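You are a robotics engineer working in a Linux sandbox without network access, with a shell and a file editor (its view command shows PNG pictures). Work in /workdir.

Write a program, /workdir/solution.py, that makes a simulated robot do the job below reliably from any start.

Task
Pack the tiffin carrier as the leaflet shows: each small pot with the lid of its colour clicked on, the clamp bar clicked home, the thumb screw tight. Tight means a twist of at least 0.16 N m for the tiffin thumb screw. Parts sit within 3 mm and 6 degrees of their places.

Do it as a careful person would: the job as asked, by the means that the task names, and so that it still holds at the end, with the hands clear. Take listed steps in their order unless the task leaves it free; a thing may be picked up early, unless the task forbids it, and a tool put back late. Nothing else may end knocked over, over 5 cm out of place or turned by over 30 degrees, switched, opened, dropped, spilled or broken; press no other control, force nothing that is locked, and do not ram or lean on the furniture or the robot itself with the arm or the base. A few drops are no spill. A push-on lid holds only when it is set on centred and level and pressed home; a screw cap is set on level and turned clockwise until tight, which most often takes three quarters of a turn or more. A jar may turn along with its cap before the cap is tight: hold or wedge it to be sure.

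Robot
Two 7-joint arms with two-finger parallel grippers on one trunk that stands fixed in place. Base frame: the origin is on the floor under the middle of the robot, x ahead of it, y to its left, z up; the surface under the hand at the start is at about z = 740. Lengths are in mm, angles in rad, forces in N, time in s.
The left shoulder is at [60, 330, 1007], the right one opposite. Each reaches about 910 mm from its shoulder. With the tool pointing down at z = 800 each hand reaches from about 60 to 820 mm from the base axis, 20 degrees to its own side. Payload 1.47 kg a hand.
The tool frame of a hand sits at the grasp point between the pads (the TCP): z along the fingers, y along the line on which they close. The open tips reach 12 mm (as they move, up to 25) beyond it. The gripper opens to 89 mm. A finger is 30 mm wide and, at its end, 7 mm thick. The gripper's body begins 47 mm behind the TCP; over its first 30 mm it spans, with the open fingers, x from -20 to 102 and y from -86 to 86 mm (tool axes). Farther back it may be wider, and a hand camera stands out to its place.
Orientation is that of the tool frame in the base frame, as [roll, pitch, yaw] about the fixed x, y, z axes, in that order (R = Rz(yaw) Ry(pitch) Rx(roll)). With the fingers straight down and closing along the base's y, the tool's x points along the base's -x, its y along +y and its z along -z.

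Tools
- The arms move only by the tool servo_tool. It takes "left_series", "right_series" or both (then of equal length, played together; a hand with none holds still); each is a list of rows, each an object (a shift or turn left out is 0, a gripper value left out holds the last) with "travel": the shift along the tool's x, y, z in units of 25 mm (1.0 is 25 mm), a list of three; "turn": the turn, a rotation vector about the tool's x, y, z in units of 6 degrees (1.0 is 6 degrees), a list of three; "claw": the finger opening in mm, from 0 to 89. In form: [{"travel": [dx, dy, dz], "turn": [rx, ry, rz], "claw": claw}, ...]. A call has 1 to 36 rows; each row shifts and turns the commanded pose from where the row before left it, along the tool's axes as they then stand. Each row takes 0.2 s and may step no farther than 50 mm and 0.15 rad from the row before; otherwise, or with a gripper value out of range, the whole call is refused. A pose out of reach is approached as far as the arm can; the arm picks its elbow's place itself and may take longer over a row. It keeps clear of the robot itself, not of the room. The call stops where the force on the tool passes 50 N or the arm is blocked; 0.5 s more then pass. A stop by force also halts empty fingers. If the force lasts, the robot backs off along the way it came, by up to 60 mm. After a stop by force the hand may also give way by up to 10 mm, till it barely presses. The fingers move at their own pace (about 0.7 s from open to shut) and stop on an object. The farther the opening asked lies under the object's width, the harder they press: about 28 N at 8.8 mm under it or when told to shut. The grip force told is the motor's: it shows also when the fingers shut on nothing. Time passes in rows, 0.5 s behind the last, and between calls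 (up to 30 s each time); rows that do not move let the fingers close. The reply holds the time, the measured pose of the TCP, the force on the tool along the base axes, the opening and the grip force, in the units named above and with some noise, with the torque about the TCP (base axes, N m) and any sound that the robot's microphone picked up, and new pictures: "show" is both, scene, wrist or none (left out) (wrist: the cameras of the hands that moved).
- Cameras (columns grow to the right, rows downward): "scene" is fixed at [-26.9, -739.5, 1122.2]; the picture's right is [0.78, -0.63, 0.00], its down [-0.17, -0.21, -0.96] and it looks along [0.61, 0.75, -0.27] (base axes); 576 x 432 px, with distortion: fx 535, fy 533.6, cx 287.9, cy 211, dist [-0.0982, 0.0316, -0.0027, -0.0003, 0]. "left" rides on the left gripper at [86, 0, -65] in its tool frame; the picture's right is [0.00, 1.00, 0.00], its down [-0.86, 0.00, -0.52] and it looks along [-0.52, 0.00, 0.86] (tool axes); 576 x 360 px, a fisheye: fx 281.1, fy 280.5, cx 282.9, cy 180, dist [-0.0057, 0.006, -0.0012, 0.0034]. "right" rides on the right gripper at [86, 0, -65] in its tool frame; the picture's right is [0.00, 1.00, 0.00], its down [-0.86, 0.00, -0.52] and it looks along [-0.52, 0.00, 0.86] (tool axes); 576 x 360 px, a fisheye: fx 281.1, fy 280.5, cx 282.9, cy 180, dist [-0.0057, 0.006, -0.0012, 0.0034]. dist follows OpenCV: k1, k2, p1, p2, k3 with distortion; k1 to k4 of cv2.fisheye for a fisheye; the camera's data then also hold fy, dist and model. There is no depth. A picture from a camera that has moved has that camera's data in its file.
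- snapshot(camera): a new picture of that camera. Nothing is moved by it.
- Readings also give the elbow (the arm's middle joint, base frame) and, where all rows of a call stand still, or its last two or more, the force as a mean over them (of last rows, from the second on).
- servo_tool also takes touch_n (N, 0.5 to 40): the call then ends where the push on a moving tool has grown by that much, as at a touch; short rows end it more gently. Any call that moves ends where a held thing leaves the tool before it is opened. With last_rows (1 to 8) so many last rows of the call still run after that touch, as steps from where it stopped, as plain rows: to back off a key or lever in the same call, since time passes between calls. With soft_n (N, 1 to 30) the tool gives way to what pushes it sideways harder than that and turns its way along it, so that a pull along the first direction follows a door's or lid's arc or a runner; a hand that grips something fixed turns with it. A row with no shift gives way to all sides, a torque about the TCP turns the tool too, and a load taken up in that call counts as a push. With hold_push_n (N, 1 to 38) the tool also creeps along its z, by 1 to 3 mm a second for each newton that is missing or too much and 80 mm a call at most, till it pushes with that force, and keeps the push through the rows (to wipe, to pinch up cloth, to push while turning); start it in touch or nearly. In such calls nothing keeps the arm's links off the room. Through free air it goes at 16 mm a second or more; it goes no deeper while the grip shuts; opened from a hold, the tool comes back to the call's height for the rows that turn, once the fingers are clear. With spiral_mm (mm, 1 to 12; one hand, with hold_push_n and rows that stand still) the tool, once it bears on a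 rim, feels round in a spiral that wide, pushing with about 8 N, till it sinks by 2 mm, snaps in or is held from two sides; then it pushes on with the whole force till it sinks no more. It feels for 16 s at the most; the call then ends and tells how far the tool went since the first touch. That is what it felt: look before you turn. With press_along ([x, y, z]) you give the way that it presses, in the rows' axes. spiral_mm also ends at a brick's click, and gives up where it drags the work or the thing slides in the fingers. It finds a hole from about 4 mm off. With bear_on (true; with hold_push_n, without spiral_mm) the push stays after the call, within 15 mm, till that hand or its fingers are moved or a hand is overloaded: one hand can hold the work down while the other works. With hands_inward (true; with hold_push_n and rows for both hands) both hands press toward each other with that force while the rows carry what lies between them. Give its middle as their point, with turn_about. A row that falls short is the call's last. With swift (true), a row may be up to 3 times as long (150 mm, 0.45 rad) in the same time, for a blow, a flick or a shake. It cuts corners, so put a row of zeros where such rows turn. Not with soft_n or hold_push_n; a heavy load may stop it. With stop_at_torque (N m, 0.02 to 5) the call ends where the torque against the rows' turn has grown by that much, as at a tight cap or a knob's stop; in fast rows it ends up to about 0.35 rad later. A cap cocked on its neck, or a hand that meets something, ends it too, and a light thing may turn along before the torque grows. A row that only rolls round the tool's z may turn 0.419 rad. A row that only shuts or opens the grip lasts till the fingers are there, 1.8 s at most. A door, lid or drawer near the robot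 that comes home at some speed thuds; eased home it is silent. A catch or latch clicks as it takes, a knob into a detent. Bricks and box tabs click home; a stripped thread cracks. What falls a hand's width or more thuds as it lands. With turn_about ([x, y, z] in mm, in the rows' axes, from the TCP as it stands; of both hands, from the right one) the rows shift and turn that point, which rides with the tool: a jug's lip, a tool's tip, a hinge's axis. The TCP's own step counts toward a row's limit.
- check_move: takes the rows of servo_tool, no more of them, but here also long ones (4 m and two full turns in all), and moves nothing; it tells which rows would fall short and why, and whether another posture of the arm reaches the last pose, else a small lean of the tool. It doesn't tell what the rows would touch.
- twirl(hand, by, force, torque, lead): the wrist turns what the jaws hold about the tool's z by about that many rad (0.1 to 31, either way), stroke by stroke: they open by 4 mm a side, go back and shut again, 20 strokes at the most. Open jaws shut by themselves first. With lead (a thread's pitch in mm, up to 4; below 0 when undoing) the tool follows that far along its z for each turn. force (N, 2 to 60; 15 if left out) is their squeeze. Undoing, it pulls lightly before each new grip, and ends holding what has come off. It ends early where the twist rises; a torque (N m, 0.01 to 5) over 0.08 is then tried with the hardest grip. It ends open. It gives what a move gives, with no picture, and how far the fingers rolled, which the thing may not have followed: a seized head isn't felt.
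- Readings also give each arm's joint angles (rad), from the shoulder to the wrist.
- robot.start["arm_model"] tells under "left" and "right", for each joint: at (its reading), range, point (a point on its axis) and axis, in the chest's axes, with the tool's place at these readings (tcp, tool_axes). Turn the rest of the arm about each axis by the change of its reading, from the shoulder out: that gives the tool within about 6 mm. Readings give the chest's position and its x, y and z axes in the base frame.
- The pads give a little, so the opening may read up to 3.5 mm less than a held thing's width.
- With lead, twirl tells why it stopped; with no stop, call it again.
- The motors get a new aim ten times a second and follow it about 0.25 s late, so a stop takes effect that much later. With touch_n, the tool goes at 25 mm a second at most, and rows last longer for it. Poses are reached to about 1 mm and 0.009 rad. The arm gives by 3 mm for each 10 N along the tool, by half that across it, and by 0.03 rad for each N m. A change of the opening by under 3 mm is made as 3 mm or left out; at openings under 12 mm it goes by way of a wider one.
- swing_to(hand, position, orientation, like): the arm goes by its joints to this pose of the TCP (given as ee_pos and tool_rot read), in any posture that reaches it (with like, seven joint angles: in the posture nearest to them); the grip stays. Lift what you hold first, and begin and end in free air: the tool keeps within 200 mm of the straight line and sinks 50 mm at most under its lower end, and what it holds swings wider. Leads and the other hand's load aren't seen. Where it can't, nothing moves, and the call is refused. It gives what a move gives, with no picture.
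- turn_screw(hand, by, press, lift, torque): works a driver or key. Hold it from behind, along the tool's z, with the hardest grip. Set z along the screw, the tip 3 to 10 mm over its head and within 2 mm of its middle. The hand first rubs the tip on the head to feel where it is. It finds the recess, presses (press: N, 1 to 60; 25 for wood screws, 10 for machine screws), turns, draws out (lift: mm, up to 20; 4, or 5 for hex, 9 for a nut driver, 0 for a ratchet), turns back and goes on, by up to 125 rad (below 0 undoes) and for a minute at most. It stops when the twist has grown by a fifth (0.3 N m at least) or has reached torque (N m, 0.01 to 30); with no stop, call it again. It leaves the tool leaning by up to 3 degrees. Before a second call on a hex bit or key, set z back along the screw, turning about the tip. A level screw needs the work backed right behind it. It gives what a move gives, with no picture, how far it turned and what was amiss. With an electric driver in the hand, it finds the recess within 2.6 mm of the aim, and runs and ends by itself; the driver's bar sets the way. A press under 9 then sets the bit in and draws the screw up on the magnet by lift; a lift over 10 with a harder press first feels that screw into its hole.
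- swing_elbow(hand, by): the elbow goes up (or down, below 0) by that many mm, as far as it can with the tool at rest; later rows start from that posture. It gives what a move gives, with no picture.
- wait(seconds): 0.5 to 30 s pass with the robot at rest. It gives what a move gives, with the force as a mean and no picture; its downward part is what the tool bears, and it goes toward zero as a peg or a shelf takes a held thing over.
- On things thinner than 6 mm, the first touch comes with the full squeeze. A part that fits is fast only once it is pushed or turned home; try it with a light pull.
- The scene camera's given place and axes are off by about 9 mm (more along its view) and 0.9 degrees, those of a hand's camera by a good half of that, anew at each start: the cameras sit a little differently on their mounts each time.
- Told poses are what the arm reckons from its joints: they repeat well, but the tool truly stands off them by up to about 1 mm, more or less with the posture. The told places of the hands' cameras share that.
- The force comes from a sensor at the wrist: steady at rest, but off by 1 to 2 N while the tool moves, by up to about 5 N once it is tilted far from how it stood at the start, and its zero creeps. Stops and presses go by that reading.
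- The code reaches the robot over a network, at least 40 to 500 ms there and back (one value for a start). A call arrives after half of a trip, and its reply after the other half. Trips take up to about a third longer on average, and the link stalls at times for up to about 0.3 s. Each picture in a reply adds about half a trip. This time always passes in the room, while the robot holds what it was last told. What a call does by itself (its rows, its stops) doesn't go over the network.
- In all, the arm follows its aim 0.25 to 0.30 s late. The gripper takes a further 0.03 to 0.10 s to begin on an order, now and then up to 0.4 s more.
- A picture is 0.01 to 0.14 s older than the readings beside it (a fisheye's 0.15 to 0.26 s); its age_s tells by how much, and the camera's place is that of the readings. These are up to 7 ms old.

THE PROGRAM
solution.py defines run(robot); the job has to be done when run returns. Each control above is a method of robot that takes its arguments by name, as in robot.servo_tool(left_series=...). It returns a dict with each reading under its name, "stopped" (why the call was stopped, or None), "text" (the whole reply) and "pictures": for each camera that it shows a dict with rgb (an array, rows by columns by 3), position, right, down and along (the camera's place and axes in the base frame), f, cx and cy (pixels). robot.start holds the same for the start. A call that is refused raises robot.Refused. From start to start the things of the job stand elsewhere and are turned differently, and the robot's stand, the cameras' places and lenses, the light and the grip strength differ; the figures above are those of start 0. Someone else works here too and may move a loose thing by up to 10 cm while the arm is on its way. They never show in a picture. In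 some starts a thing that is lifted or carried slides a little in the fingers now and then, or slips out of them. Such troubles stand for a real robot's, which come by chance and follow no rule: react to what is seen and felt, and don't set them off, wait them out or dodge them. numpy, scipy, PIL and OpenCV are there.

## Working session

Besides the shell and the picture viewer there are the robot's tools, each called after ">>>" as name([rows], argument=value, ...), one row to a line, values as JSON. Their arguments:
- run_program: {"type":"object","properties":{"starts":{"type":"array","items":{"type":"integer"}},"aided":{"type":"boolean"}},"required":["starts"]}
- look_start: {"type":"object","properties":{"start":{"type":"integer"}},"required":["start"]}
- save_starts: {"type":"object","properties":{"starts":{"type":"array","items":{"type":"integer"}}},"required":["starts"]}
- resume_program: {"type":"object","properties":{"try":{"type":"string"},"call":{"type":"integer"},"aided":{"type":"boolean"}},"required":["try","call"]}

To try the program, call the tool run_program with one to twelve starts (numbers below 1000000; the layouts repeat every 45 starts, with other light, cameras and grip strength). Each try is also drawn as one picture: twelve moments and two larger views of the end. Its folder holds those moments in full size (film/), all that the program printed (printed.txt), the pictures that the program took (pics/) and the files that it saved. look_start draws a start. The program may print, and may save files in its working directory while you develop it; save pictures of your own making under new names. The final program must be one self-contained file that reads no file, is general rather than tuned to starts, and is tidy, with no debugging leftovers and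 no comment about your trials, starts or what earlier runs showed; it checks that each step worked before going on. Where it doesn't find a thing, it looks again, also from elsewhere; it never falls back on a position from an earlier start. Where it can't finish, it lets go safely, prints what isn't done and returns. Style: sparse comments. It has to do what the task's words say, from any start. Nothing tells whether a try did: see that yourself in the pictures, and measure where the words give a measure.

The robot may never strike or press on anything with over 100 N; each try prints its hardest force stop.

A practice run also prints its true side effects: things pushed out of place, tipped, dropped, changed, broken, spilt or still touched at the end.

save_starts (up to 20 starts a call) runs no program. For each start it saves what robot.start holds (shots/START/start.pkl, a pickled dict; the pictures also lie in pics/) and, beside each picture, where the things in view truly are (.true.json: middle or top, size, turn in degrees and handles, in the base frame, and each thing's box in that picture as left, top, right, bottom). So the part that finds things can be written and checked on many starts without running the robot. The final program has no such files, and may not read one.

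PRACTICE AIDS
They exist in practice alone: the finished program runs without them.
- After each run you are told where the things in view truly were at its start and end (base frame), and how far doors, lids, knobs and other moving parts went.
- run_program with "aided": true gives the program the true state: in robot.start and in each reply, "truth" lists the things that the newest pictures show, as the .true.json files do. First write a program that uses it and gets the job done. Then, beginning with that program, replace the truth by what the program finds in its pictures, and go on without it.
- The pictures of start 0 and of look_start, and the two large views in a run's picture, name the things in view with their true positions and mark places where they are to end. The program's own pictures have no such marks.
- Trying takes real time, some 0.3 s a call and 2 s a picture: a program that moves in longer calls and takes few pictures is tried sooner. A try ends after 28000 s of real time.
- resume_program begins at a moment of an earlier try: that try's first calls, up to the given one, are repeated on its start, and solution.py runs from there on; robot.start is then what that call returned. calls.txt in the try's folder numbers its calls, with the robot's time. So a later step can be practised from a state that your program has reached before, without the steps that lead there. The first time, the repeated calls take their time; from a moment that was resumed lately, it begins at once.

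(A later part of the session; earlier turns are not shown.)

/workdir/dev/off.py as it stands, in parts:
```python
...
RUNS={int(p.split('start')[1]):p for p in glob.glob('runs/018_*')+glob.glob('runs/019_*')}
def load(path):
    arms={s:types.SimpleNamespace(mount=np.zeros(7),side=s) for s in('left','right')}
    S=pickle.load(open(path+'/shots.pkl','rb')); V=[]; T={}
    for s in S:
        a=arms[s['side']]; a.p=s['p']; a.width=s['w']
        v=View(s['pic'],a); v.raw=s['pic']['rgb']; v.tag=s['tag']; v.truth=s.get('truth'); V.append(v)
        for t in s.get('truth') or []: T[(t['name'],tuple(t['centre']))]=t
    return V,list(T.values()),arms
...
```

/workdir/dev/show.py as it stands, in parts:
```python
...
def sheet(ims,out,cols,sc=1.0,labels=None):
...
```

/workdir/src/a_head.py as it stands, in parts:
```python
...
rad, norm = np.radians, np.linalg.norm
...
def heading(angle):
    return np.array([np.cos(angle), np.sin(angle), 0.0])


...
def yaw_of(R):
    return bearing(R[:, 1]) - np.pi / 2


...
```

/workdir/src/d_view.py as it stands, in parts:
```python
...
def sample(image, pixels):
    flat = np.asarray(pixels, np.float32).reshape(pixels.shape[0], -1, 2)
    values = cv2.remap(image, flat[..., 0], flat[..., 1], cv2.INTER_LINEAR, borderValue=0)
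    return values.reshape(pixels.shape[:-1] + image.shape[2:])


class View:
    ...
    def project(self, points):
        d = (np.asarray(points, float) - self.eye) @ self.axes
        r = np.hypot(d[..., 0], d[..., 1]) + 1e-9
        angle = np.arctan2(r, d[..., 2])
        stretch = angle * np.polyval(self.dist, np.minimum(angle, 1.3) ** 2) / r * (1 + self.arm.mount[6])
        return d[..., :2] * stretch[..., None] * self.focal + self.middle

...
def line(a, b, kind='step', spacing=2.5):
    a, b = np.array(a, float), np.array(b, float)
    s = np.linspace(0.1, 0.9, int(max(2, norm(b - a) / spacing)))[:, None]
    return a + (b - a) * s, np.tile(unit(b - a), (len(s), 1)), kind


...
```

```bash
cd /workdir && for f in t2 t3 t4 t5 t6 t7 t8 t9 t10 t11 t13 geo2; do echo "#### $f"; cat dev/$f.py; done
```

```text
#### t2


import pickle
SHOTS=[]; TRUTH={}
def brief(a, tag=''):
    s=a.state
    print(tag, 'p',a.p,'yaw %.1f'%np.degrees(yaw_of(a.R)),'F',a.force,'T',a.reading('torque'),'w',a.width,'gf',a.reading('grasp_force'),(s['stopped'] or '')[:70],[l[:150] for l in s['text'].split('\n') if not l.startswith(('left_','right_','chest','clock','stopped','stops so')) and 'joints allow' not in l])
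def upd(r):
    for t in r.get('truth') or []: TRUTH[t['name']]=t
def look(a,tag=''):
    r=a.rows([{}],show='wrist'); upd(r)
    SHOTS.append(dict(tag=tag,side=a.side,pic=r['pictures'][a.side],p=a.p,R=a.R,w=a.width,truth=r.get('truth')))
    pickle.dump(SHOTS,open('shots.pkl','wb'))
    return View(r['pictures'][a.side],a)
def tr(n):
    t=TRUTH[n]; print('   TRUE',n,t['centre'],t['yaw'],t['tilt'],t['foot_top_z']); return t
def setup(robot):
    np.set_printoptions(precision=2,suppress=True,linewidth=200)
    st=dict(robot.start); upd(st)
    L,Rr=Arm(robot,'left',st),Arm(robot,'right',st)
    L.mount=np.array([-.4/57.3,.38/57.3,-.45/57.3,1.2,-1.3,1.3,-.004]); Rr.mount=np.array([0,0,.48/57.3,-4.95,-.8,2.46,.001])
    return L,Rr
def desc(f): return f"{f.p} rot {np.degrees(Rotation.from_matrix(f.R).as_euler('xyz'))} sc {f.score:.2f} n {f.count}"
#### t3
def roll_of(a,p,yaw): return wrap(yaw-bearing(p-a.shoulder)-np.pi)
def run(robot):
    a,Rr=setup(robot)
    Rr.go([380,-300,1050],down(rad(-90)))
    F=np.array([450,90,752.]); RF=spin(rad(-90))
    vs=[]
    for y in (90,270):
        a.go(at(F,1010),down(rad(y))); vs.append(look(a,'frame'))
    f=Fit(vs,frame_shape(),F,RF,'xyc'); print('frame',desc(f)); F,RF=f.p,f.R
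    z=758
    for k,name in enumerate(['rice tin','dal tin','egg curry tin','divided tin']):
        t=tr(name); c=at(t['centre'],752); Rt=spin(rad(t['yaw']))
        s=min((1,-1),key=lambda s:abs(roll_of(a,c+s*57*Rt[:,1],bearing(s*Rt[:,1])-np.pi/2)))
        out=s*Rt[:,1]; g=c+56.8*out
        R=down(bearing(out)-np.pi/2)   # tool y outwards
        a.go(at(g,1010),R,claw=26)
        a.go(at(g,797+25+25),R)
        v=look(a,'pre')
        f=Fit([v],tin_shape,c,Rt,'xyc'); print(name,desc(f))
        out=s*f.R[:,1]; g=f.p+56.2*out; R=down(bearing(out)-np.pi/2)
        a.go(at(g,797+25+5),R)
        a.go(at(g,797+25-16),R,step=2,touch_n=4); brief(a,'down')
        a.grip(0)
        hp,hR=a.R.T@(f.p-a.p),a.R.T@f.R
        a.go(at(a.p,1030),step=25)
        opts=[RF,RF@spin(np.pi)]
        want=min(opts,key=lambda W:(W@hR.T@-hp)[0])
        R=want@hR.T; a.go(at(F,972)-R@hp,R,step=25)
        v=look(a,'hover'); f=Fit([v],tin_shape,a.p+a.R@hp,a.R@hR,'xyzabc'); print('hover',desc(f)); tr(name)
        hp,hR=a.R.T@(f.p-a.p),a.R.T@f.R; R=want@hR.T
        a.go(at(F,964)-R@hp,R); a.settle(at(F,964)-R@hp,R)
        a.go(at(F,915)-R@hp,R,step=2,touch_n=5); brief(a,'in')
        if z+12<915: a.go(at(F,z+12)-R@hp,R,step=5,touch_n=5); brief(a,'low')
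        a.settle(at(F,z+12)-R@hp,R)
        a.go(at(F,z-8)-R@hp,R,step=1,touch_n=5); brief(a,'seat'); print('bottom',(a.p+a.R@hp)); z=(a.p+a.R@hp)[2]
        a.grip(16)
        a.go(at(a.p,1010)); v=look(a,'after')
        f=Fit([v],tin_shape,at(F,z),RF,'xyzabc'); print('after',desc(f)); tr(name)
        f=Fit([v],frame_shape(z+45-752),F,RF,'xyc'); print('frame',desc(f)); tr('tiffin frame')
        z+=42
    a.go([330,400,1050],down(rad(180)),claw=89); brief(a,'park')
#### t4
def roll_of(a,p,yaw): return wrap(yaw-bearing(p-a.shoulder)-np.pi)
def run(robot):
    L,a=setup(robot)
    F=np.array([450.7,89.7,752.])
    a.go([380,-100,1020],down(rad(180))); look(a,'survey')
    a.go([400,60,1020],down(rad(180))); look(a,'survey')
    for name,s in (('pickle pot',-1),('chutney pot',1)):
        t=tr(name); c=at(t['centre'],752)
        R=down(rad(180))
        a.go(at(c,1010),R,claw=56); a.go(at(c,850),R)
        v=look(a,'pre'); t=tr(name); c=at(t['centre'],752)
        f=Fit([v],pot_shape,c,None,'xy'); print(name,desc(f))
        g=f.p-R[:,0]*6*s
        a.go(at(g,815),R); a.go(at(g,752+16.5+24.6),R,step=5,touch_n=4); a.settle(at(g,752+16.5+24.6),R); brief(a,'down')
        a.grip(29); brief(a,'grip')
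        hp=a.R.T@(f.p-a.p)
        a.go(at(a.p,1010),step=35); brief(a,'up')
        T=F+[33*s,0,0]
        a.go(at(T,965)-R@hp,R,step=35)
        v=look(a,'hover'); f=Fit([v],pot_shape,a.p+a.R@hp,None,'xyz'); print('hover',desc(f),a.p+a.R@hp); tr(name)
        hp[:2]=(a.R.T@(f.p-a.p))[:2]
        a.go(at(T,930)-R@hp,R); a.settle(at(T,930)-R@hp,R)
        a.go(at(T,886)-R@hp,R,step=3,touch_n=3); brief(a,'low'); a.settle(at(T,886)-R@hp,R)
        a.go(at(T,874)-R@hp,R,step=.7,touch_n=2); brief(a,'seat'); print('bottom',(a.p+a.R@hp))
        v=look(a,'seat'); tr(name)
        a.grip(39); brief(a,'open')
        a.go(at(a.p,985),step=15); v=look(a,'after'); tr(name)
        f=Fit([v],pot_shape,at(T,879.5),None,'xy'); print('after',desc(f))
        a.go(at(a.p,1010))
#### t5
def run(robot):
    L,a=setup(robot)
    F=np.array([450.7,89.7,752.])
    rim=lambda e:[arc(16.2,24,'ridge',spacing=1.2)]
    R=down(rad(180))
    a.go(at(F+[-50,0,0],985),R,claw=80); v=look(a,'pots')
    P={}
    for name,s in (('pickle pot',-1),('chutney pot',1)):
        f=Fit([v],rim,at(F+[33*s,0,0],883),None,'xy',(4,2.5,2)); print(name,desc(f)); tr(name); P[name]=f.p
    f=Fit([v],tin_shape,at(F,878),spin(rad(90)),'xyc'); print('tin',desc(f))
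    a.go(at(a.p,1010)); a.go([380,-100,1020],down(rad(180))); look(a,'survey')
    for name,s in (('pickle pot',-1),('chutney pot',1)):
        t=tr(name+' lid'); c=at(t['centre'],752)
        a.go(at(c,1010),R,claw=60); a.go(at(c,850),R)
        v=look(a,'pre'); t=tr(name+' lid'); c=at(t['centre'],752)
        f=Fit([v],cap_shape,c,None,'xy'); print(name,desc(f))
        g=f.p-R[:,0]*5*s
        a.go(at(g,800),R); a.go(at(g,752+2.5+24),R,step=5,touch_n=4); a.settle(at(g,752+2.5+24),R); brief(a,'down')
        a.grip(33); brief(a,'grip')
        hp=a.R.T@(f.p-a.p)
        a.go(at(a.p,1010),step=35); brief(a,'up')
        T=P[name]
        a.go(at(T,975)-R@hp,R,step=35)
        v=look(a,'hover'); f=Fit([v],cap_shape,a.p+a.R@hp,None,'xyz'); print('hover',desc(f),a.p+a.R@hp); tr(name+' lid')
        f=Fit([v],cap_shape,a.p+a.R@hp,None,'xy'); print('hover',desc(f),a.p+a.R@hp)
        hp[:2]=(a.R.T@(f.p-a.p))[:2]
        a.go(at(T,930)-R@hp,R); a.settle(at(T,930)-R@hp,R)
        a.go(at(T,911)-R@hp,R,step=3,touch_n=3); brief(a,'low'); a.settle(at(T,911)-R@hp,R)
        a.go(at(T,894)-R@hp,R,step=.7,touch_n=2); brief(a,'touch'); print('bottom',(a.p+a.R@hp))
        v=look(a,'touch'); tr(name+' lid'); tr(name)
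        for n in (8,15,22,30):
            r=a.rows([{}]*6,hold_push_n=n); brief(a,f'push {n}'); print('bottom',(a.p+a.R@hp))
            if 'click' in r['text']: print(r['text']); break
        v=look(a,'pushed'); tr(name+' lid'); tr(name)
        a.grip(44); brief(a,'open')
        a.go(at(a.p,985),step=15); v=look(a,'after'); tr(name+' lid'); tr(name)
        a.go(at(a.p,1010))
#### t6
def run(robot):
    L,a=setup(robot)
    R=down(rad(180))
    T=np.array([419.5,90.5,0])
    def lift_test():
        a.go(at(T+[5,0,0],985),R,claw=45); a.go(at(T+[5,0,0],926),R,step=3,touch_n=4); a.grip(33)
        a.shift([0,0,8],step=2); brief(a,'lifted'); look(a,'lift'); tr('pickle pot'); tr('pickle pot lid')
        a.shift([0,0,-12],step=.7,touch_n=2); brief(a,'back'); a.grip(44); a.go(at(a.p,985),step=15)
    lift_test()
    a.go(at(T,960),R,claw=0); a.grip(0)
    a.go(at(T,925),R,step=1,touch_n=2); brief(a,'touch')
    for n in (8,12,16,20,25,30,36):
        r=a.rows([{}]*6,hold_push_n=n); brief(a,f'push {n}')
        if n==8: print(r.keys()); print(r['text'])
        if 'click' in r['text']: print(r['text']); break
    a.go(at(T,985),R)
    lift_test()
#### t7
def run(robot):
    L,a=setup(robot)
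    R=down(rad(180))
    T=np.array([485.3,91.5,0])
    a.go(at(T,985),R,claw=0); a.go(at(T,945),R);a.settle(at(T,945),R)
    a.go(at(T,925),R,step=1,touch_n=2); brief(a,'touch')
    a.go(at(T,915),R,step=1,touch_n=18); brief(a,'press')
    a.go(at(T,1000),R,claw=80)
    F=np.array([451,91.5,752.])
    a.go(at(F+[-35,0,0],990),R); v=look(a,'tin')
    f=Fit([v],tin_shape,at(F,878),spin(rad(90)),'xyc'); print('tin',desc(f)); F=f.p; tr('divided tin')
    a.go(at(a.p,1010))
    for c,s in (([288,-330,752],-1),([321,9,752],1)):
        c=np.array(c,float)
        R=down(rad(90 if s<0 else -90))
        R=down(rad(-90 if s>0 else 90))
        if s<0: R=down(rad(-90))
        a.go(at(c,1010),R,claw=56); a.go(at(c,850),R)
        v=look(a,'pre'); print([t for t in SHOTS[-1]['truth'] if t['name']=='laddoo'])
        f=Fit([v],laddoo_shape,c,None,'xy'); print(desc(f))
        g=f.p+np.array([0,1.3*s,0])
        a.go(at(g,810),R); a.go(at(g,752+12.5+24.6),R,step=5,touch_n=4); a.settle(at(g,752+12.5+24.6),R); brief(a,'down')
        for w in ((37,33.5,40,32.5,40,31.5) if s<0 else (28,)):
            a.grip(w); brief(a,f'grip {w}'); a.rows([{}]*2); brief(a,f'grip {w}')
        hp=a.R.T@(f.p-a.p)
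        a.go(at(a.p,1010),step=35); brief(a,'up')
        T=F+[0,33*s,0]
        a.go(at(T,975)-R@hp,R,step=35)
        v=look(a,'hover'); f=Fit([v],laddoo_shape,a.p+a.R@hp,None,'xyz'); print('hover',desc(f),a.p+a.R@hp); print([t for t in SHOTS[-1]['truth'] if t['name']=='laddoo'])
        T=F+[0,34.3*s,0]; dz=hp[2]
        a.go(at(T,960),R,step=10,touch_n=4); a.settle(at(T,960),R)
        a.go(at(T,886+dz),R,step=3,touch_n=3); brief(a,'low'); a.settle(at(T,886+dz),R)
        a.go(at(T,874+dz),R,step=.7,touch_n=2); brief(a,'seat'); print('bottom',(a.p+a.R@hp))
        v=look(a,'seat')
        a.grip(37); brief(a,'open')
        a.go(at(a.p,985),step=15); v=look(a,'after'); print([(t['name'],t['centre'],t['tilt']) for t in SHOTS[-1]['truth']])
        a.go(at(a.p,1010))
#### t8
def run(robot):
    L,a=setup(robot)
    R=down(rad(-90))
    T=np.array([485.5,92.5,0])
    a.go(at(T,985),down(rad(180)),claw=0); a.go(at(T,945));a.settle(at(T,945),a.R)
    a.go(at(T,925),step=1,touch_n=2); brief(a,'touch')
    for n in (12,16,20,25,30,36):
        r=a.rows([{}]*5,hold_push_n=n); brief(a,f'push {n}')
        if 'snap' in r['text']: break
    a.go(at(T,1000),claw=80)
    F=np.array([451,91.5,752.])
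    R=down(rad(180))
    a.go(at(F+[-35,0,0],1000),R); v=look(a,'tin')
    f=Fit([v],tin_shape,at(F,878),spin(rad(90)),'xyc'); print('tin',desc(f)); F=f.p; tr('divided tin')
    c=np.array([463,-56,752.])
    a.go(at(c,1020),R,claw=50); a.go(at(c,870),R)
    v=look(a,'pre'); c=at(tr('tiffin lid')['centre'],752)
    f=Fit([v],lid_shape,c,None,'xy'); print(desc(f))
    a.go(at(f.p,815),R); a.go(at(f.p,752+12.5+24.6),R,step=3,touch_n=4); brief(a,'down')
    a.grip(0); brief(a,'grip')
    hp=a.R.T@(f.p-a.p)
    a.go(at(a.p,1025),step=35); brief(a,'up')
    a.go(at(F,970)-R@hp,R,step=35)
    v=look(a,'hover'); f=Fit([v],lid_shape,a.p+a.R@hp,None,'xyzab'); print('hover',desc(f),a.p+a.R@hp); tr('tiffin lid')
    hp[:2]=(a.R.T@(f.p-a.p))[:2]
    a.go(at(F,964)-R@hp,R); a.settle(at(F,964)-R@hp,R)
    a.go(at(F,927)-R@hp,R,step=3,touch_n=3); brief(a,'low'); a.settle(at(F,927)-R@hp,R)
    a.go(at(F,910)-R@hp,R,step=.7,touch_n=3); brief(a,'seat'); print('bottom',(a.p+a.R@hp)); tr('tiffin lid')
    for n in (8,15):
        r=a.rows([{}]*5,hold_push_n=n); brief(a,f'push {n}')
    a.grip(35); a.go(at(a.p,1000),step=20); v=look(a,'after'); tr('tiffin lid')
    f=Fit([v],lid_shape,at(F,917),None,'xyzab'); print('after',desc(f))
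    RF=spin(rad(-90))
    vs=[v]
    a.go(at(F+[-50,0,0],1000),R,claw=60); vs.append(look(a,'frame'))
    a.go(at(F+[-70,0,0],1010),R,claw=60); vs.append(look(a,'frame'))
    f=Fit(vs,frame_shape(175),at(F,752),RF,'xyc'); print('frame',desc(f)); tr('tiffin frame'); F,RF=f.p,f.R
    c=np.array([485,-255,762.])
    a.go(at(c,1020),R,claw=45); a.go(at(c,870),R)
    v=look(a,'pre'); c=at(tr('tiffin clamp bar')['centre'],762)
    f=Fit([v],bar_shape,c,spin(rad(-90)),'xyc'); print(desc(f))
    R=down(bearing(f.R[:,0]))
    a.go(at(f.p,870),R); v=look(a,'pre'); f=Fit([v],bar_shape,c,spin(rad(-90)),'xyc'); print(desc(f))
    a.go(at(f.p,815),R); a.go(at(f.p,762+3+24.6),R,step=3,touch_n=4); brief(a,'down'); look(a,'down')
    a.grip(0); brief(a,'grip')
    hp,hR=a.R.T@(f.p-a.p),a.R.T@f.R
    a.go(at(a.p,1025),step=35); brief(a,'up')
    R=RF@hR.T
    a.go(at(F,968)-R@hp,R,step=35)
    v=look(a,'hover'); f=Fit([v],bar_shape,a.p+a.R@hp,a.R@hR,'xyzabc'); print('hover',desc(f),a.p+a.R@hp); tr('tiffin clamp bar')
    f=Fit([v],bar_shape,a.p+a.R@hp,a.R@hR,'xyc'); print('hover',desc(f),a.p+a.R@hp)
    hp,hR=a.R.T@(f.p-a.p),a.R.T@f.R; R=RF@hR.T
    a.go(at(F,964)-R@hp,R); a.settle(at(F,964)-R@hp,R)
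    a.go(at(F,925)-R@hp,R,step=.7,touch_n=3); brief(a,'touch'); print('bottom',(a.p+a.R@hp)); look(a,'touch'); tr('tiffin clamp bar')
    for n in (8,14,20,26):
        r=a.rows([{}]*6,hold_push_n=n); brief(a,f'push {n}'); look(a,'push'); tr('tiffin clamp bar')
        if 'heard' in r['text']: break
#### t9
def level(phi,lean=np.pi/2):
    return down(phi+np.pi)@turn([0,lean,0])
def run(robot):
    L,a=setup(robot)
    a.grip(32); a.go(at(a.p,1030)); 
    a.go(at(a.p+[0,-40,0],1040),claw=70); v=look(a,'bar'); tr('tiffin clamp bar')
    B=Fit([v],bar_shape,[451,91,949],spin(rad(-90)),'xyc'); print('bar',desc(B))
    c=np.array([275,-254,767.]); h=heading(rad(-64))
    R=down(bearing(-h))
    a.go(at(c,1030),R,claw=50); a.go(at(c,850),R)
    v=look(a,'pre'); t=tr('tiffin thumb screw')
    f=Fit([v],screw_shape,c+h*12,align(UP,h),'xyc'); print(desc(f),np.degrees(bearing(f.R[:,2])))
    h=f.R[:,2]; R=down(bearing(-h)); g=f.p+h*7
    a.go(at(g,815),R); a.go(at(g,784.6),R,step=3,touch_n=4); brief(a,'down'); look(a,'down')
    a.grip(0); brief(a,'grip')
    hp,hR=a.R.T@(f.p-a.p),a.R.T@f.R
    a.go(at(a.p,1060),step=35); brief(a,'up')
    v=look(a,'up'); f=Fit([v],screw_shape,a.p+a.R@hp,a.R@hR,'xyzabc'); print('up',desc(f),a.R.T@(f.p-a.p),hp,a.R.T@f.R[:,2]); tr('tiffin thumb screw')
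    phi=bearing(B.p-a.shoulder)+rad(60)
    a.go([400,-100,1060],down(phi+np.pi)); print(a.q,a.reading('elbow'))
    R=level(phi)
    a.go(at(B.p,1030)-R@hp,R,step=25); brief(a,'level'); print(a.q,a.reading('elbow'))
    a.go(at(B.p,1008)-R@hp,R,step=10); a.settle(at(B.p,1008)-R@hp,R)
    v=look(a,'hover'); f=Fit([v],screw_shape,a.p+a.R@hp,a.R@hR,'xyzabc'); print('hover',desc(f),a.R.T@(f.p-a.p),hp,a.R.T@f.R[:,2]); tr('tiffin thumb screw')
    b=Fit([v],bar_shape,B.p,B.R,'xyc'); print('bar',desc(b))
    a.go(at(B.p,999)-R@hp,R,step=10); a.settle(at(B.p,999)-R@hp,R)
    a.go(at(B.p,972)-R@hp,R,step=.7,touch_n=3); brief(a,'touch'); print('tip',a.p+a.R@hp-31*UP); look(a,'touch'); tr('tiffin thumb screw')
#### t10
def level(phi,lean=np.pi/2):
    return down(phi+np.pi)@turn([0,lean,0])
def run(robot):
    L,a=setup(robot)
    a.grip(45); look(a,'let go'); tr('tiffin thumb screw')
    a.shift([0,0,50],step=15)
    phi=bearing(a.R[:,2])
    a.go(at(a.p,1060),down(phi+np.pi)); print(a.q)
    c=np.array([451,91,983.])
    R=down(rad(180))
    a.go(at(c,1050),R,claw=50); v=look(a,'pre'); tr('tiffin thumb screw')
    f=Fit([v],lambda e:drum(e,14.8,-7,7,'hue'),c,None,'xy'); print(desc(f))
    a.go(at(f.p,1020),R); a.settle(at(f.p,1020),R); a.go(at(f.p,1002),R,step=3,touch_n=4); brief(a,'down')
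    for k in range(6):
        r=a.call('twirl',hand='right',by=3.14,force=15,torque=0.22,lead=1.25); brief(a,'twirl'); 
        print([l for l in r['text'].split('\n') if not l.startswith(('left_','right_','chest','clock'))], [k for k in r if not k.startswith(('left_','right_'))])
        look(a,'tw'); tr('tiffin thumb screw'); tr('tiffin frame')
        if r['stopped']: break
#### t11
def run(robot):
    L,a=setup(robot)
    for k in range(3):
        r=a.call('twirl',hand='right',by=12,force=15,torque=0.22,lead=1.25); brief(a,'twirl'); 
        print([l for l in r['text'].split('\n') if not l.startswith(('left_','right_','chest'))], r['stopped'], [k for k in r if not k.startswith(('left_','right_'))])
        look(a,'tw'); tr('tiffin thumb screw'); tr('tiffin frame');tr('tiffin lid'); tr('tiffin clamp bar')
        if r['stopped'] or r['fingers rolled']<11: break
    p,R=a.p,a.R
    a.grip(0); brief(a,'grip')
    for k in range(8):
        a.rows([{'turn':[0,0,.25]},{},{}]); brief(a,'turn')
        if abs(a.reading('torque')[2])>.2: break
    look(a,'tw'); tr('tiffin thumb screw'); tr('tiffin frame');tr('tiffin lid'); tr('tiffin clamp bar')
    a.grip(44)
#### t13
def run(robot):
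    L,Rr=setup(robot); L.mount=np.zeros(7); Rr.mount=np.zeros(7)
    for a,views in ((L,[(450,200,270),(540,280,180),(450,300,90)]),(Rr,[(450,-100,90),(520,-180,180),(430,-180,270)])):
        ends=[abs(a.follow(a.path(at(v,1060),down(rad(v[2]))),a.q)[6]) for v in (views[0],views[2])]
        if ends[1]<ends[0]: views=views[::-1]
        for x,y,yaw in views:
            r=a.go([x,y,1060],down(rad(yaw))); look(a,'high')
        a.go([350,340*(1 if a is L else -1),1060],down(rad(180)))
    F=np.array(TRUTH['tiffin frame']['centre'])
    for a,off in ((L,[-50,290,0]),(Rr,[-60,-250,0])):
        c=F+off
        a.go(at(c,1040))
        for yaw in (90,180,270):
            r=a.go(at(c,900 if a is L else 880),down(rad(yaw))); look(a,'low')
        a.go(at(c,1010))
        for yaw in (270,90):
            r=a.go(at(F,1010),down(rad(yaw))); look(a,'frame')
        a.go([350,340*(1 if a is L else -1),1060],down(rad(180)))
    pickle.dump(TRUTH,open('truth.pkl','wb'))
#### geo2
exec(open('dev/geo1.py').read())
S,V=load('runs/005_start1/shots.pkl')
def calib(side,things,free_dims=False):
    a=arms[side]
    for it,reach in enumerate((8,4,2.5,2,2)):
        marks=[]
        for t in things:
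            ms=[]
            for i in t['views']:
                f=Fit([V[i]],t['shape'],t['p'],reaches=(reach,) if it>1 else (8,4,2))
                if f.score>0.4 and f.count>30: ms+=f.marks
                if it==4: print(t['name'],i,f.p,round(f.score,2),f.count)
            marks.append(ms)
        sc=np.array([.01]*3+[5]*3+[.01])
        def res(x):
            a.mount=x[:7]*sc
            out=[x[:7]*1]
            for k,(t,ms) in enumerate(zip(things,marks)):
                d=x[7+4*k:11+4*k]
                out+=[residuals([(m[0],m[1]*[1+d[3]/100,1+d[3]/100,1],*m[2:]) for m in ms],np.eye(3),t['p']+d[:3]),[d[2]*3]]
            return np.concatenate(out)
        x=least_squares(res,np.r_[a.mount/sc,np.zeros(4*len(things))],loss='cauchy',f_scale=.7).x; r=res(x)
        for k,t in enumerate(things): t['p'][:2]+=x[7+4*k:9+4*k]
        print(side,a.mount*[57.3,57.3,57.3,1,1,1,100],np.median(abs(r)),x[7:].reshape(-1,4)[:,2:].ravel())
tin=lambda e:[arc(58,0,'ridge')]
T=lambda n,s,p,v:dict(name=n,shape=s,p=np.array(p,float),views=v)
calib('left',[T('div',tin,[320,265,797],[0,1,2,3,4,25,26,27]),T('rice',tin,[543,249,797],[0,1,2,3,4,28]),T('dal',tin,[512,433,797],[0,1,2,3,4,29]),T('egg',tin,[310,513,797],[0,1,2,3,4,30])])
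lid=lambda e:drum(e,20,0,11.5,'hue')
disc=lambda e:[arc(58,0,'step')]
calib('right',[T('rl',lid,[417,-276,752],[5,6,7,8,9,12,14,15,16,17]),T('gl',lid,[247,6,752],[5,6,7,8,9,19,21,22,23]),T('fr',disc,[450,90,757],[5,6,7,8,20,21,22,23,24]),T('lid',disc,[463,-56,760],[5,6,7,8,20,21,22,24])])
pickle.dump({s:a.mount for s,a in arms.items()},open('dev/mount1.pkl','wb'))
```

```bash
cd /workdir && python3 -c "
exec(open('dev/off.py').read())
V,T,arms=load(RUNS[0])
for t in T: print(t)
sheet([v.raw[::-1,::-1].copy() for v in V],'dev/a.png',4,0.8,list(range(16)))
for v in V: print(v.arm.side, v.p, np.degrees(yaw_of(v.R)))
"
```

```text
{'name': 'rice tin', 'centre': [585.0, 215.0, 774.0], 'size': [142.0, 118.0, 45.0], 'yaw': -90.0, 'tilt': 0, 'foot_top_z': [752.0, 797.0]}
{'name': 'dal tin', 'centre': [635.0, 386.0, 774.0], 'size': [142.0, 118.0, 45.0], 'yaw': -151.0, 'tilt': 0, 'foot_top_z': [752.0, 797.0]}
{'name': 'egg curry tin', 'centre': [411.0, 418.0, 774.0], 'size': [142.0, 118.0, 45.0], 'yaw': -32.0, 'tilt': 0, 'foot_top_z': [752.0, 797.0]}
{'name': 'divided tin', 'centre': [406.0, 214.0, 774.0], 'size': [142.0, 118.0, 45.0], 'yaw': -113.0, 'tilt': 0, 'foot_top_z': [752.0, 797.0]}
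{'name': 'chutney pot', 'centre': [410.0, -219.0, 764.0], 'size': [34.0, 34.0, 24.0], 'yaw': 156.0, 'tilt': 0, 'foot_top_z': [752.0, 776.0]}
{'name': 'laddoo', 'centre': [440.0, 34.0, 768.0], 'size': [34.0, 34.0, 32.0], 'yaw': 16.0, 'tilt': 0, 'foot_top_z': [752.0, 784.0]}
{'name': 'pickle pot', 'centre': [347.0, -35.0, 764.0], 'size': [34.0, 34.0, 24.0], 'yaw': 147.0, 'tilt': 0, 'foot_top_z': [752.0, 776.0]}
{'name': 'laddoo', 'centre': [424.0, -25.0, 768.0], 'size': [34.0, 34.0, 32.0], 'yaw': -116.0, 'tilt': 0, 'foot_top_z': [752.0, 784.0]}
{'name': 'tiffin lid', 'centre': [635.0, -123.0, 765.0], 'size': [117.0, 117.0, 26.0], 'yaw': 107.0, 'tilt': 0, 'foot_top_z': [752.0, 778.0]}
{'name': 'chutney pot lid', 'centre': [421.0, -290.0, 758.0], 'size': [40.0, 40.0, 12.0], 'yaw': 146.0, 'tilt': 0, 'foot_top_z': [752.0, 763.0]}
{'name': 'pickle pot lid', 'centre': [518.0, -376.0, 758.0], 'size': [40.0, 40.0, 12.0], 'yaw': -26.0, 'tilt': 0, 'foot_top_z': [752.0, 763.0]}
{'name': 'tiffin clamp bar', 'centre': [585.0, -305.0, 770.0], 'size': [137.0, 24.0, 16.0], 'yaw': -90.0, 'tilt': 0, 'foot_top_z': [762.0, 778.0]}
{'name': 'tiffin thumb screw', 'centre': [479.0, -270.0, 767.0], 'size': [30.0, 30.0, 38.0], 'yaw': 112.0, 'tilt': 90, 'foot_top_z': [752.0, 782.0]}
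{'name': 'tiffin frame', 'centre': [550.0, 40.0, 856.0], 'size': [135.0, 116.0, 209.0], 'yaw': -90.0, 'tilt': 0, 'foot_top_z': [752.0, 961.0]}
{'name': 'tiffin parts board', 'centre': [500.0, 40.0, 757.0], 'size': [860.0, 330.0, 34.0], 'yaw': -90.0, 'tilt': 0, 'foot_top_z': [740.0, 774.0]}
{'name': 'tiffin leaflet', 'centre': [876.0, -22.0, 873.0], 'size': [420.0, 193.0, 265.0], 'yaw': -94.0, 'tilt': 0, 'foot_top_z': [740.0, 1005.0]}
left [ 449.3  299.9 1060.8] -269.902488787454
left [ 540.9  280.2 1059.9] -179.9792161908367
left [ 449.6  199.2 1059.7] -89.68192896431133
right [ 430.2 -180.5 1059.6] -89.72412035235031
right [ 519.3 -180.3 1059.8] -180.1176518452412
right [ 450.2  -99.5 1059.7] 89.90446204362814
left [500.8 330.2 900.1] -269.6529373004559
left [499.2 329.8 900. ] -179.87067491515452
left [500.8 330.6 900. ] -90.05987859314965
left [ 549.3   39.9 1010. ] -90.0652932478028
left [ 549.7   39.8 1009.6] -269.9260877917813
right [ 490.6 -210.8  880.7] -269.747103120912
right [ 490.4 -209.8  879.1] -180.50671419793426
right [ 490.2 -210.1  880.3] -89.7193427861404
right [ 551.    39.4 1009.8] -89.81206547326774
right [ 550.1   40.3 1009.3] -269.99603850897006
```

View /workdir/dev/a.png

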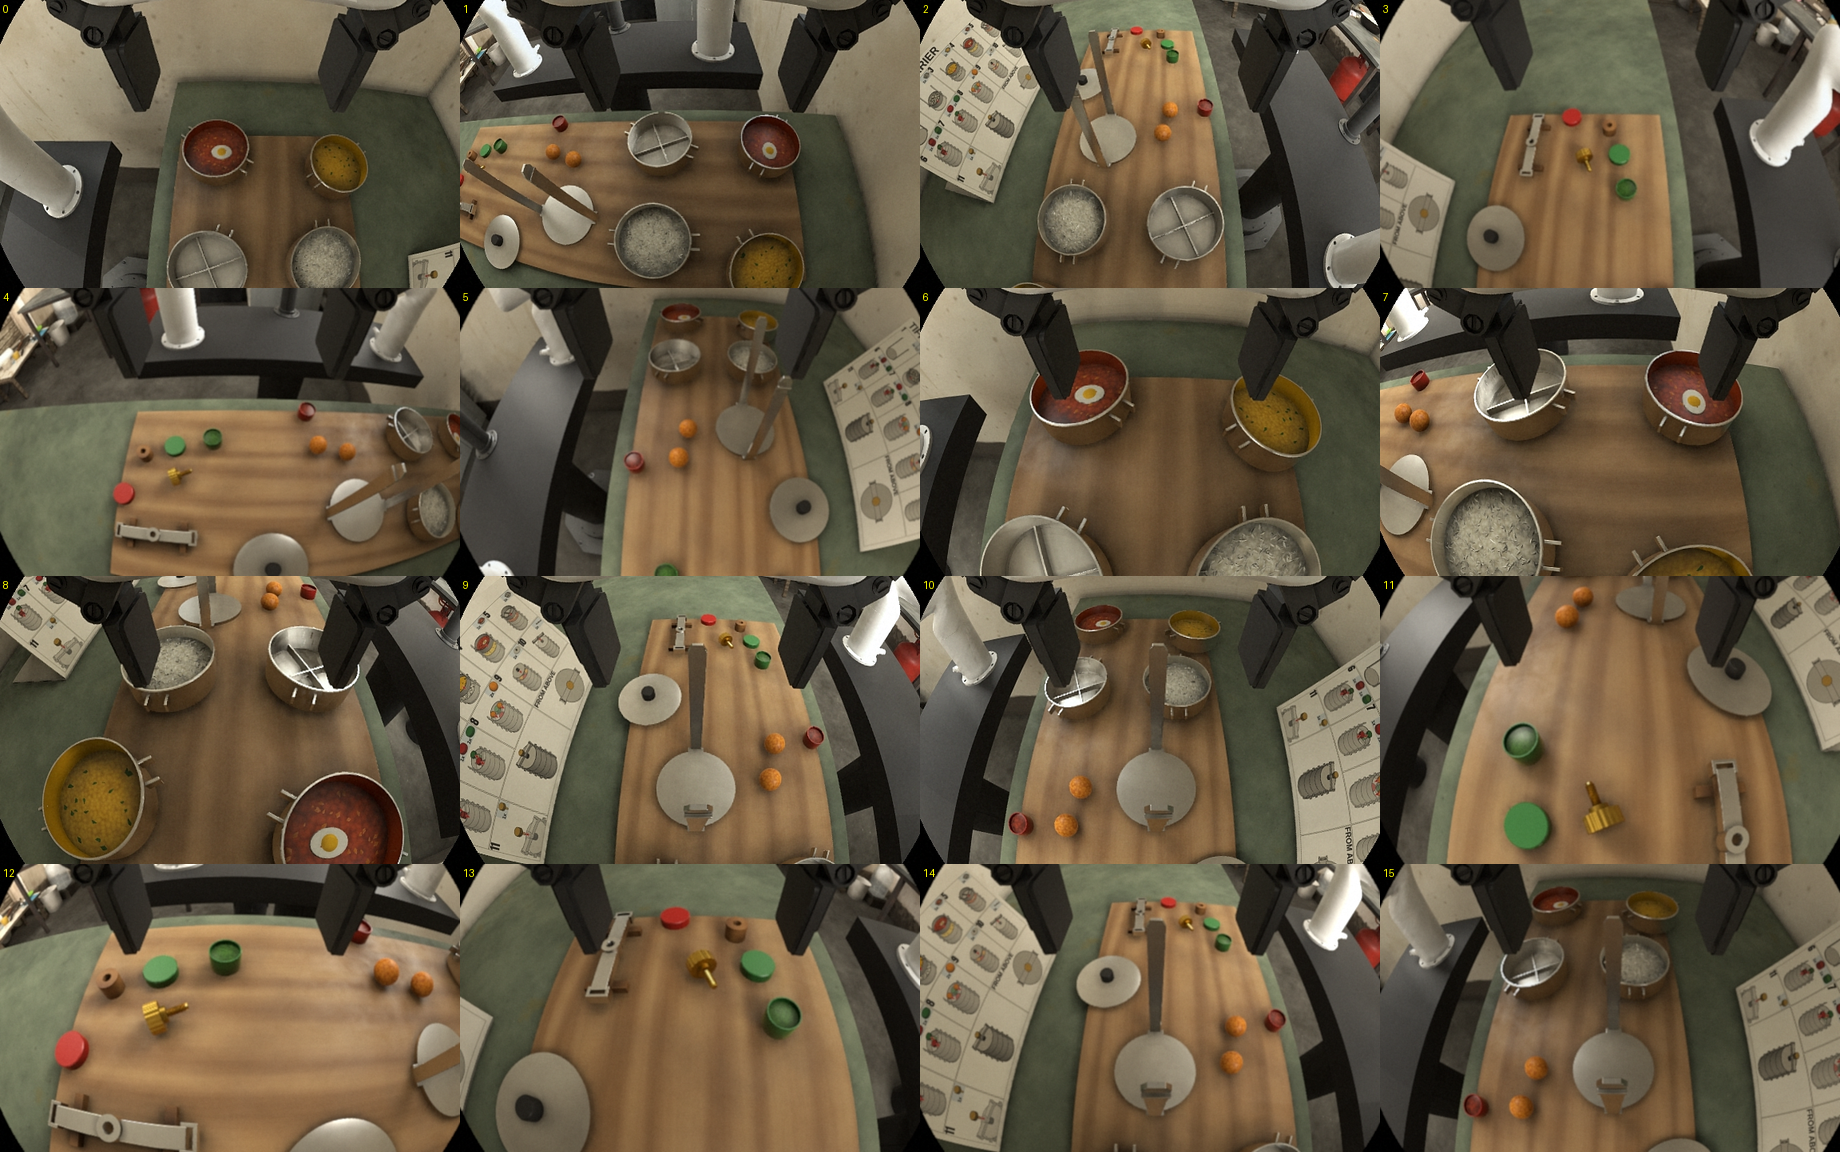

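```bash
cd /workdir && cat > dev/col1.py <<'EOF'
exec(open('dev/off.py').read())
import collections
def chroma(rgb):
    l=np.log(rgb+8); return np.stack([l[...,0]-l[...,1], l[...,1]-l[...,2], l[...,1]],-1)
D=collections.defaultdict(list)
for st,path in sorted(RUNS.items()):
    V,T,arms=load(path)
    F=np.array([t for t in T if t['name']=='tiffin frame'][0]['centre'])
    g=np.stack(np.meshgrid(np.arange(400,560,8.),np.arange(-250,350,8.),[752.]),-1).reshape(-1,1,3)
    for side in ('left','right'):
        vs=[v for v in V if v.arm.side==side]
        per=[]
        for v in vs:
            px=v.project(g); ok=sample(v.clear,px)[:,0]>.99
            per.append(np.median(chroma(sample(v.rgb,px)[ok,0]),0))
        wood=np.median(per[:3],0)
        print(st,side,wood,np.array(per).std(0),np.exp(np.array(per)[:,2]).round())
        for v in vs:
            for t in T:
                n=t['name']; c=np.array(t['centre'])
                if 'board' in n or 'leaflet' in n or 'bar' in n: continue
                if n=='tiffin frame': c[2]=758
                if n=='tiffin lid': c=c+[30,0,0]; c[2]=760
                if 'screw' in n: c=c+6*heading(rad(t['yaw']-90+180))*0
                r=25 if 'tin' in n.split() or 'frame' in n else 8
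                P=np.array([c+r*k*heading(a) for a in np.arange(0,6.28,.7) for k in(.4,1)])[:,None]
                px=v.project(P); ok=sample(v.clear,px)[:,0]>.99
                if ok.all() and norm(c-v.eye)<480: D[n].append(np.r_[np.median(chroma(sample(v.rgb,px)[:,0]),0)-wood,st])
            for n,P in (('wood',F*[1,1,0]+np.c_[np.random.uniform(-200,100,30),np.random.uniform(-420,420,30),np.full(30,752)]),('table',F*[1,1,0]+np.c_[np.random.uniform(-200,100,8),np.random.choice([-470,470],8),np.full(8,740)])):
                px=v.project(P[:,None]); ok=sample(v.clear,px)[:,0]>.99
                for c in chroma(sample(v.rgb,px)[ok,0]): D[n].append(np.r_[c-wood,st])
import matplotlib; matplotlib.use('Agg'); import matplotlib.pyplot as plt
plt.figure(figsize=(13,10))
for k,(n,d) in enumerate(sorted(D.items(),key=lambda x:-len(x[1]))):
    d=np.array(d); plt.scatter(d[:,0],d[:,1],s=3 if n in('wood','table') else 14,label=n,marker='o^sxv+'[k%6])
plt.legend(); plt.grid(); plt.savefig('dev/a.png',dpi=90)
EOF
python3 dev/col1.py
```

```text
0 left [0.24 0.37 4.6 ] [0.01 0.02 0.13] [ 80. 100. 121.  89. 105. 107. 121. 101.]
0 right [0.26 0.38 4.68] [0.01 0.03 0.11] [112. 107. 101. 107. 130. 109. 116.  87.]
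2 left [0.24 0.26 4.67] [0.07 0.07 0.06] [ 95. 106. 110. 108.  97. 113.  99.  99.]
2 right [0.22 0.24 4.64] [0.02 0.03 0.06] [106. 103.  90.  92. 103.  98.  93.  98.]
3 left [0.22 0.25 4.81] [0.01 0.02 0.08] [104. 131. 123. 102. 116. 118. 115. 112.]
3 right [0.19 0.21 4.89] [0.02 0.05 0.09] [136. 133. 110. 106. 128. 123. 109. 111.]
4 left [0.24 0.32 4.39] [0.02 0.04 0.12] [66. 92. 81. 63. 86. 87. 81. 81.]
4 right [0.26 0.35 4.56] [0.01 0.02 0.04] [101.  95.  95.  98.  99. 106. 100.  91.]
6 left [0.26 0.41 4.61] [0.01 0.02 0.05] [101. 104.  91.  99. 103. 108. 103.  97.]
6 right [0.22 0.39 4.7 ] [0.01 0.01 0.05] [110. 109. 112. 115. 109. 110. 118.  99.]
7 left [0.24 0.29 4.35] [0.01 0.02 0.11] [71. 92. 78. 69. 94. 89. 87. 80.]
7 right [0.31 0.39 4.67] [0.01 0.02 0.1 ] [109. 107.  93.  90. 108. 119. 103.  88.]
8 left [0.26 0.31 4.49] [0.01 0.02 0.08] [ 89. 103.  85.  81.  79.  81.  87.  93.]
8 right [0.17 0.26 4.52] [0.02 0.03 0.07] [106.  91.  92.  87.  95.  86.  90.  81.]
10 left [0.24 0.34 4.71] [0.02 0.04 0.11] [ 92. 127. 111.  94. 109. 100. 122.  99.]
10 right [0.26 0.36 4.76] [0.01 0.02 0.08] [131. 117. 107. 109. 119. 121. 121. 101.]
12 left [0.22 0.3  4.39] [0.01 0.03 0.05] [75. 88. 81. 81. 84. 87. 79. 81.]
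12 right [0.31 0.38 4.47] [0.01 0.01 0.05] [87. 88. 80. 84. 90. 86. 93. 82.]
13 left [0.22 0.28 4.55] [0.05 0.05 0.05] [84. 95. 96. 89. 85. 92. 95. 85.]
13 right [0.24 0.32 4.54] [0.   0.01 0.07] [103.  93.  90. 104. 100. 103. 102.  84.]
14 left [0.31 0.34 4.44] [0.02 0.03 0.09] [74. 85. 88. 75. 89. 87. 82. 70.]
14 right [0.26 0.33 4.47] [0.05 0.05 0.15] [106.  87.  84.  96.  92. 128.  95.  77.]
15 left [0.23 0.29 4.83] [0.01 0.03 0.17] [ 86. 137. 125.  97. 111. 117. 145. 133.]
15 right [0.24 0.25 4.76] [0.03 0.06 0.13] [124. 117.  95. 124. 152. 120. 112. 101.]
18 left [0.22 0.3  4.47] [0.02 0.04 0.05] [76. 89. 87. 81. 82. 85. 88. 79.]
18 right [0.21 0.3  4.49] [0.01 0.02 0.05] [97. 89. 85. 90. 93. 95. 99. 90.]
19 left [0.24 0.32 4.75] [0.06 0.06 0.11] [115. 129.  99.  91. 122. 116. 123. 121.]
19 right [0.25 0.36 4.63] [0.01 0.02 0.09] [107. 102.  93.  95. 103. 100. 100.  78.]Traceback (most recent call last):
  File "/workdir/dev/col1.py", line 32, in <module>
    import matplotlib; matplotlib.use('Agg'); import matplotlib.pyplot as plt
    ^^^^^^^^^^^^^^^^^
ModuleNotFoundError: No module named 'matplotlib'
```

```bash
cd /workdir && cat > dev/plot.py <<'EOF'
import numpy as np, cv2
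from PIL import Image
def scatter(D,xr,yr,out='dev/a.png',W=1100,H=850):
    im=np.full((H,W,3),255,np.uint8)
    f=lambda x,y:(int((x-xr[0])/(xr[1]-xr[0])*W),int(H-(y-yr[0])/(yr[1]-yr[0])*H))
    for x in np.arange(np.ceil(xr[0]*4)/4,xr[1],.25): cv2.line(im,f(x,yr[0]),f(x,yr[1]),(225,225,225)); cv2.putText(im,'%.2f'%x,(f(x,0)[0],H-5),0,.4,(0,0,0))
    for y in np.arange(np.ceil(yr[0]*4)/4,yr[1],.25): cv2.line(im,f(xr[0],y),f(xr[1],y),(225,225,225)); cv2.putText(im,'%.2f'%y,(2,f(0,y)[1]),0,.4,(0,0,0))
    cols=[(150,110,60),(90,130,100),(255,128,0),(0,0,255),(255,0,0),(0,170,0),(200,0,200),(0,200,200),(120,0,0),(0,0,0),(200,200,0),(120,120,255),(255,150,200),(0,90,0),(128,128,128)]
    for k,(n,d) in enumerate(D.items()):
        for p in d: cv2.drawMarker(im,f(p[0],p[1]),cols[k%15],k%6,3 if len(d)>600 else 7)
        cv2.putText(im,n,(W-220,20+18*k),0,.5,cols[k%15]); cv2.drawMarker(im,(W-235,15+18*k),cols[k%15],k%6,8)
    Image.fromarray(im).save(out)
EOF
sed -i '/^import matplotlib/,$d' dev/col1.py; sed -i 's/^        print(st,side.*$//' dev/col1.py; cat >> dev/col1.py <<'EOF'
from plot import scatter
scatter(dict(sorted(D.items(),key=lambda x:-len(x[1]))),(-1.3,1.6),(-.6,1.5))
EOF
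python3 dev/col1.py
```

```text
(no output)
```

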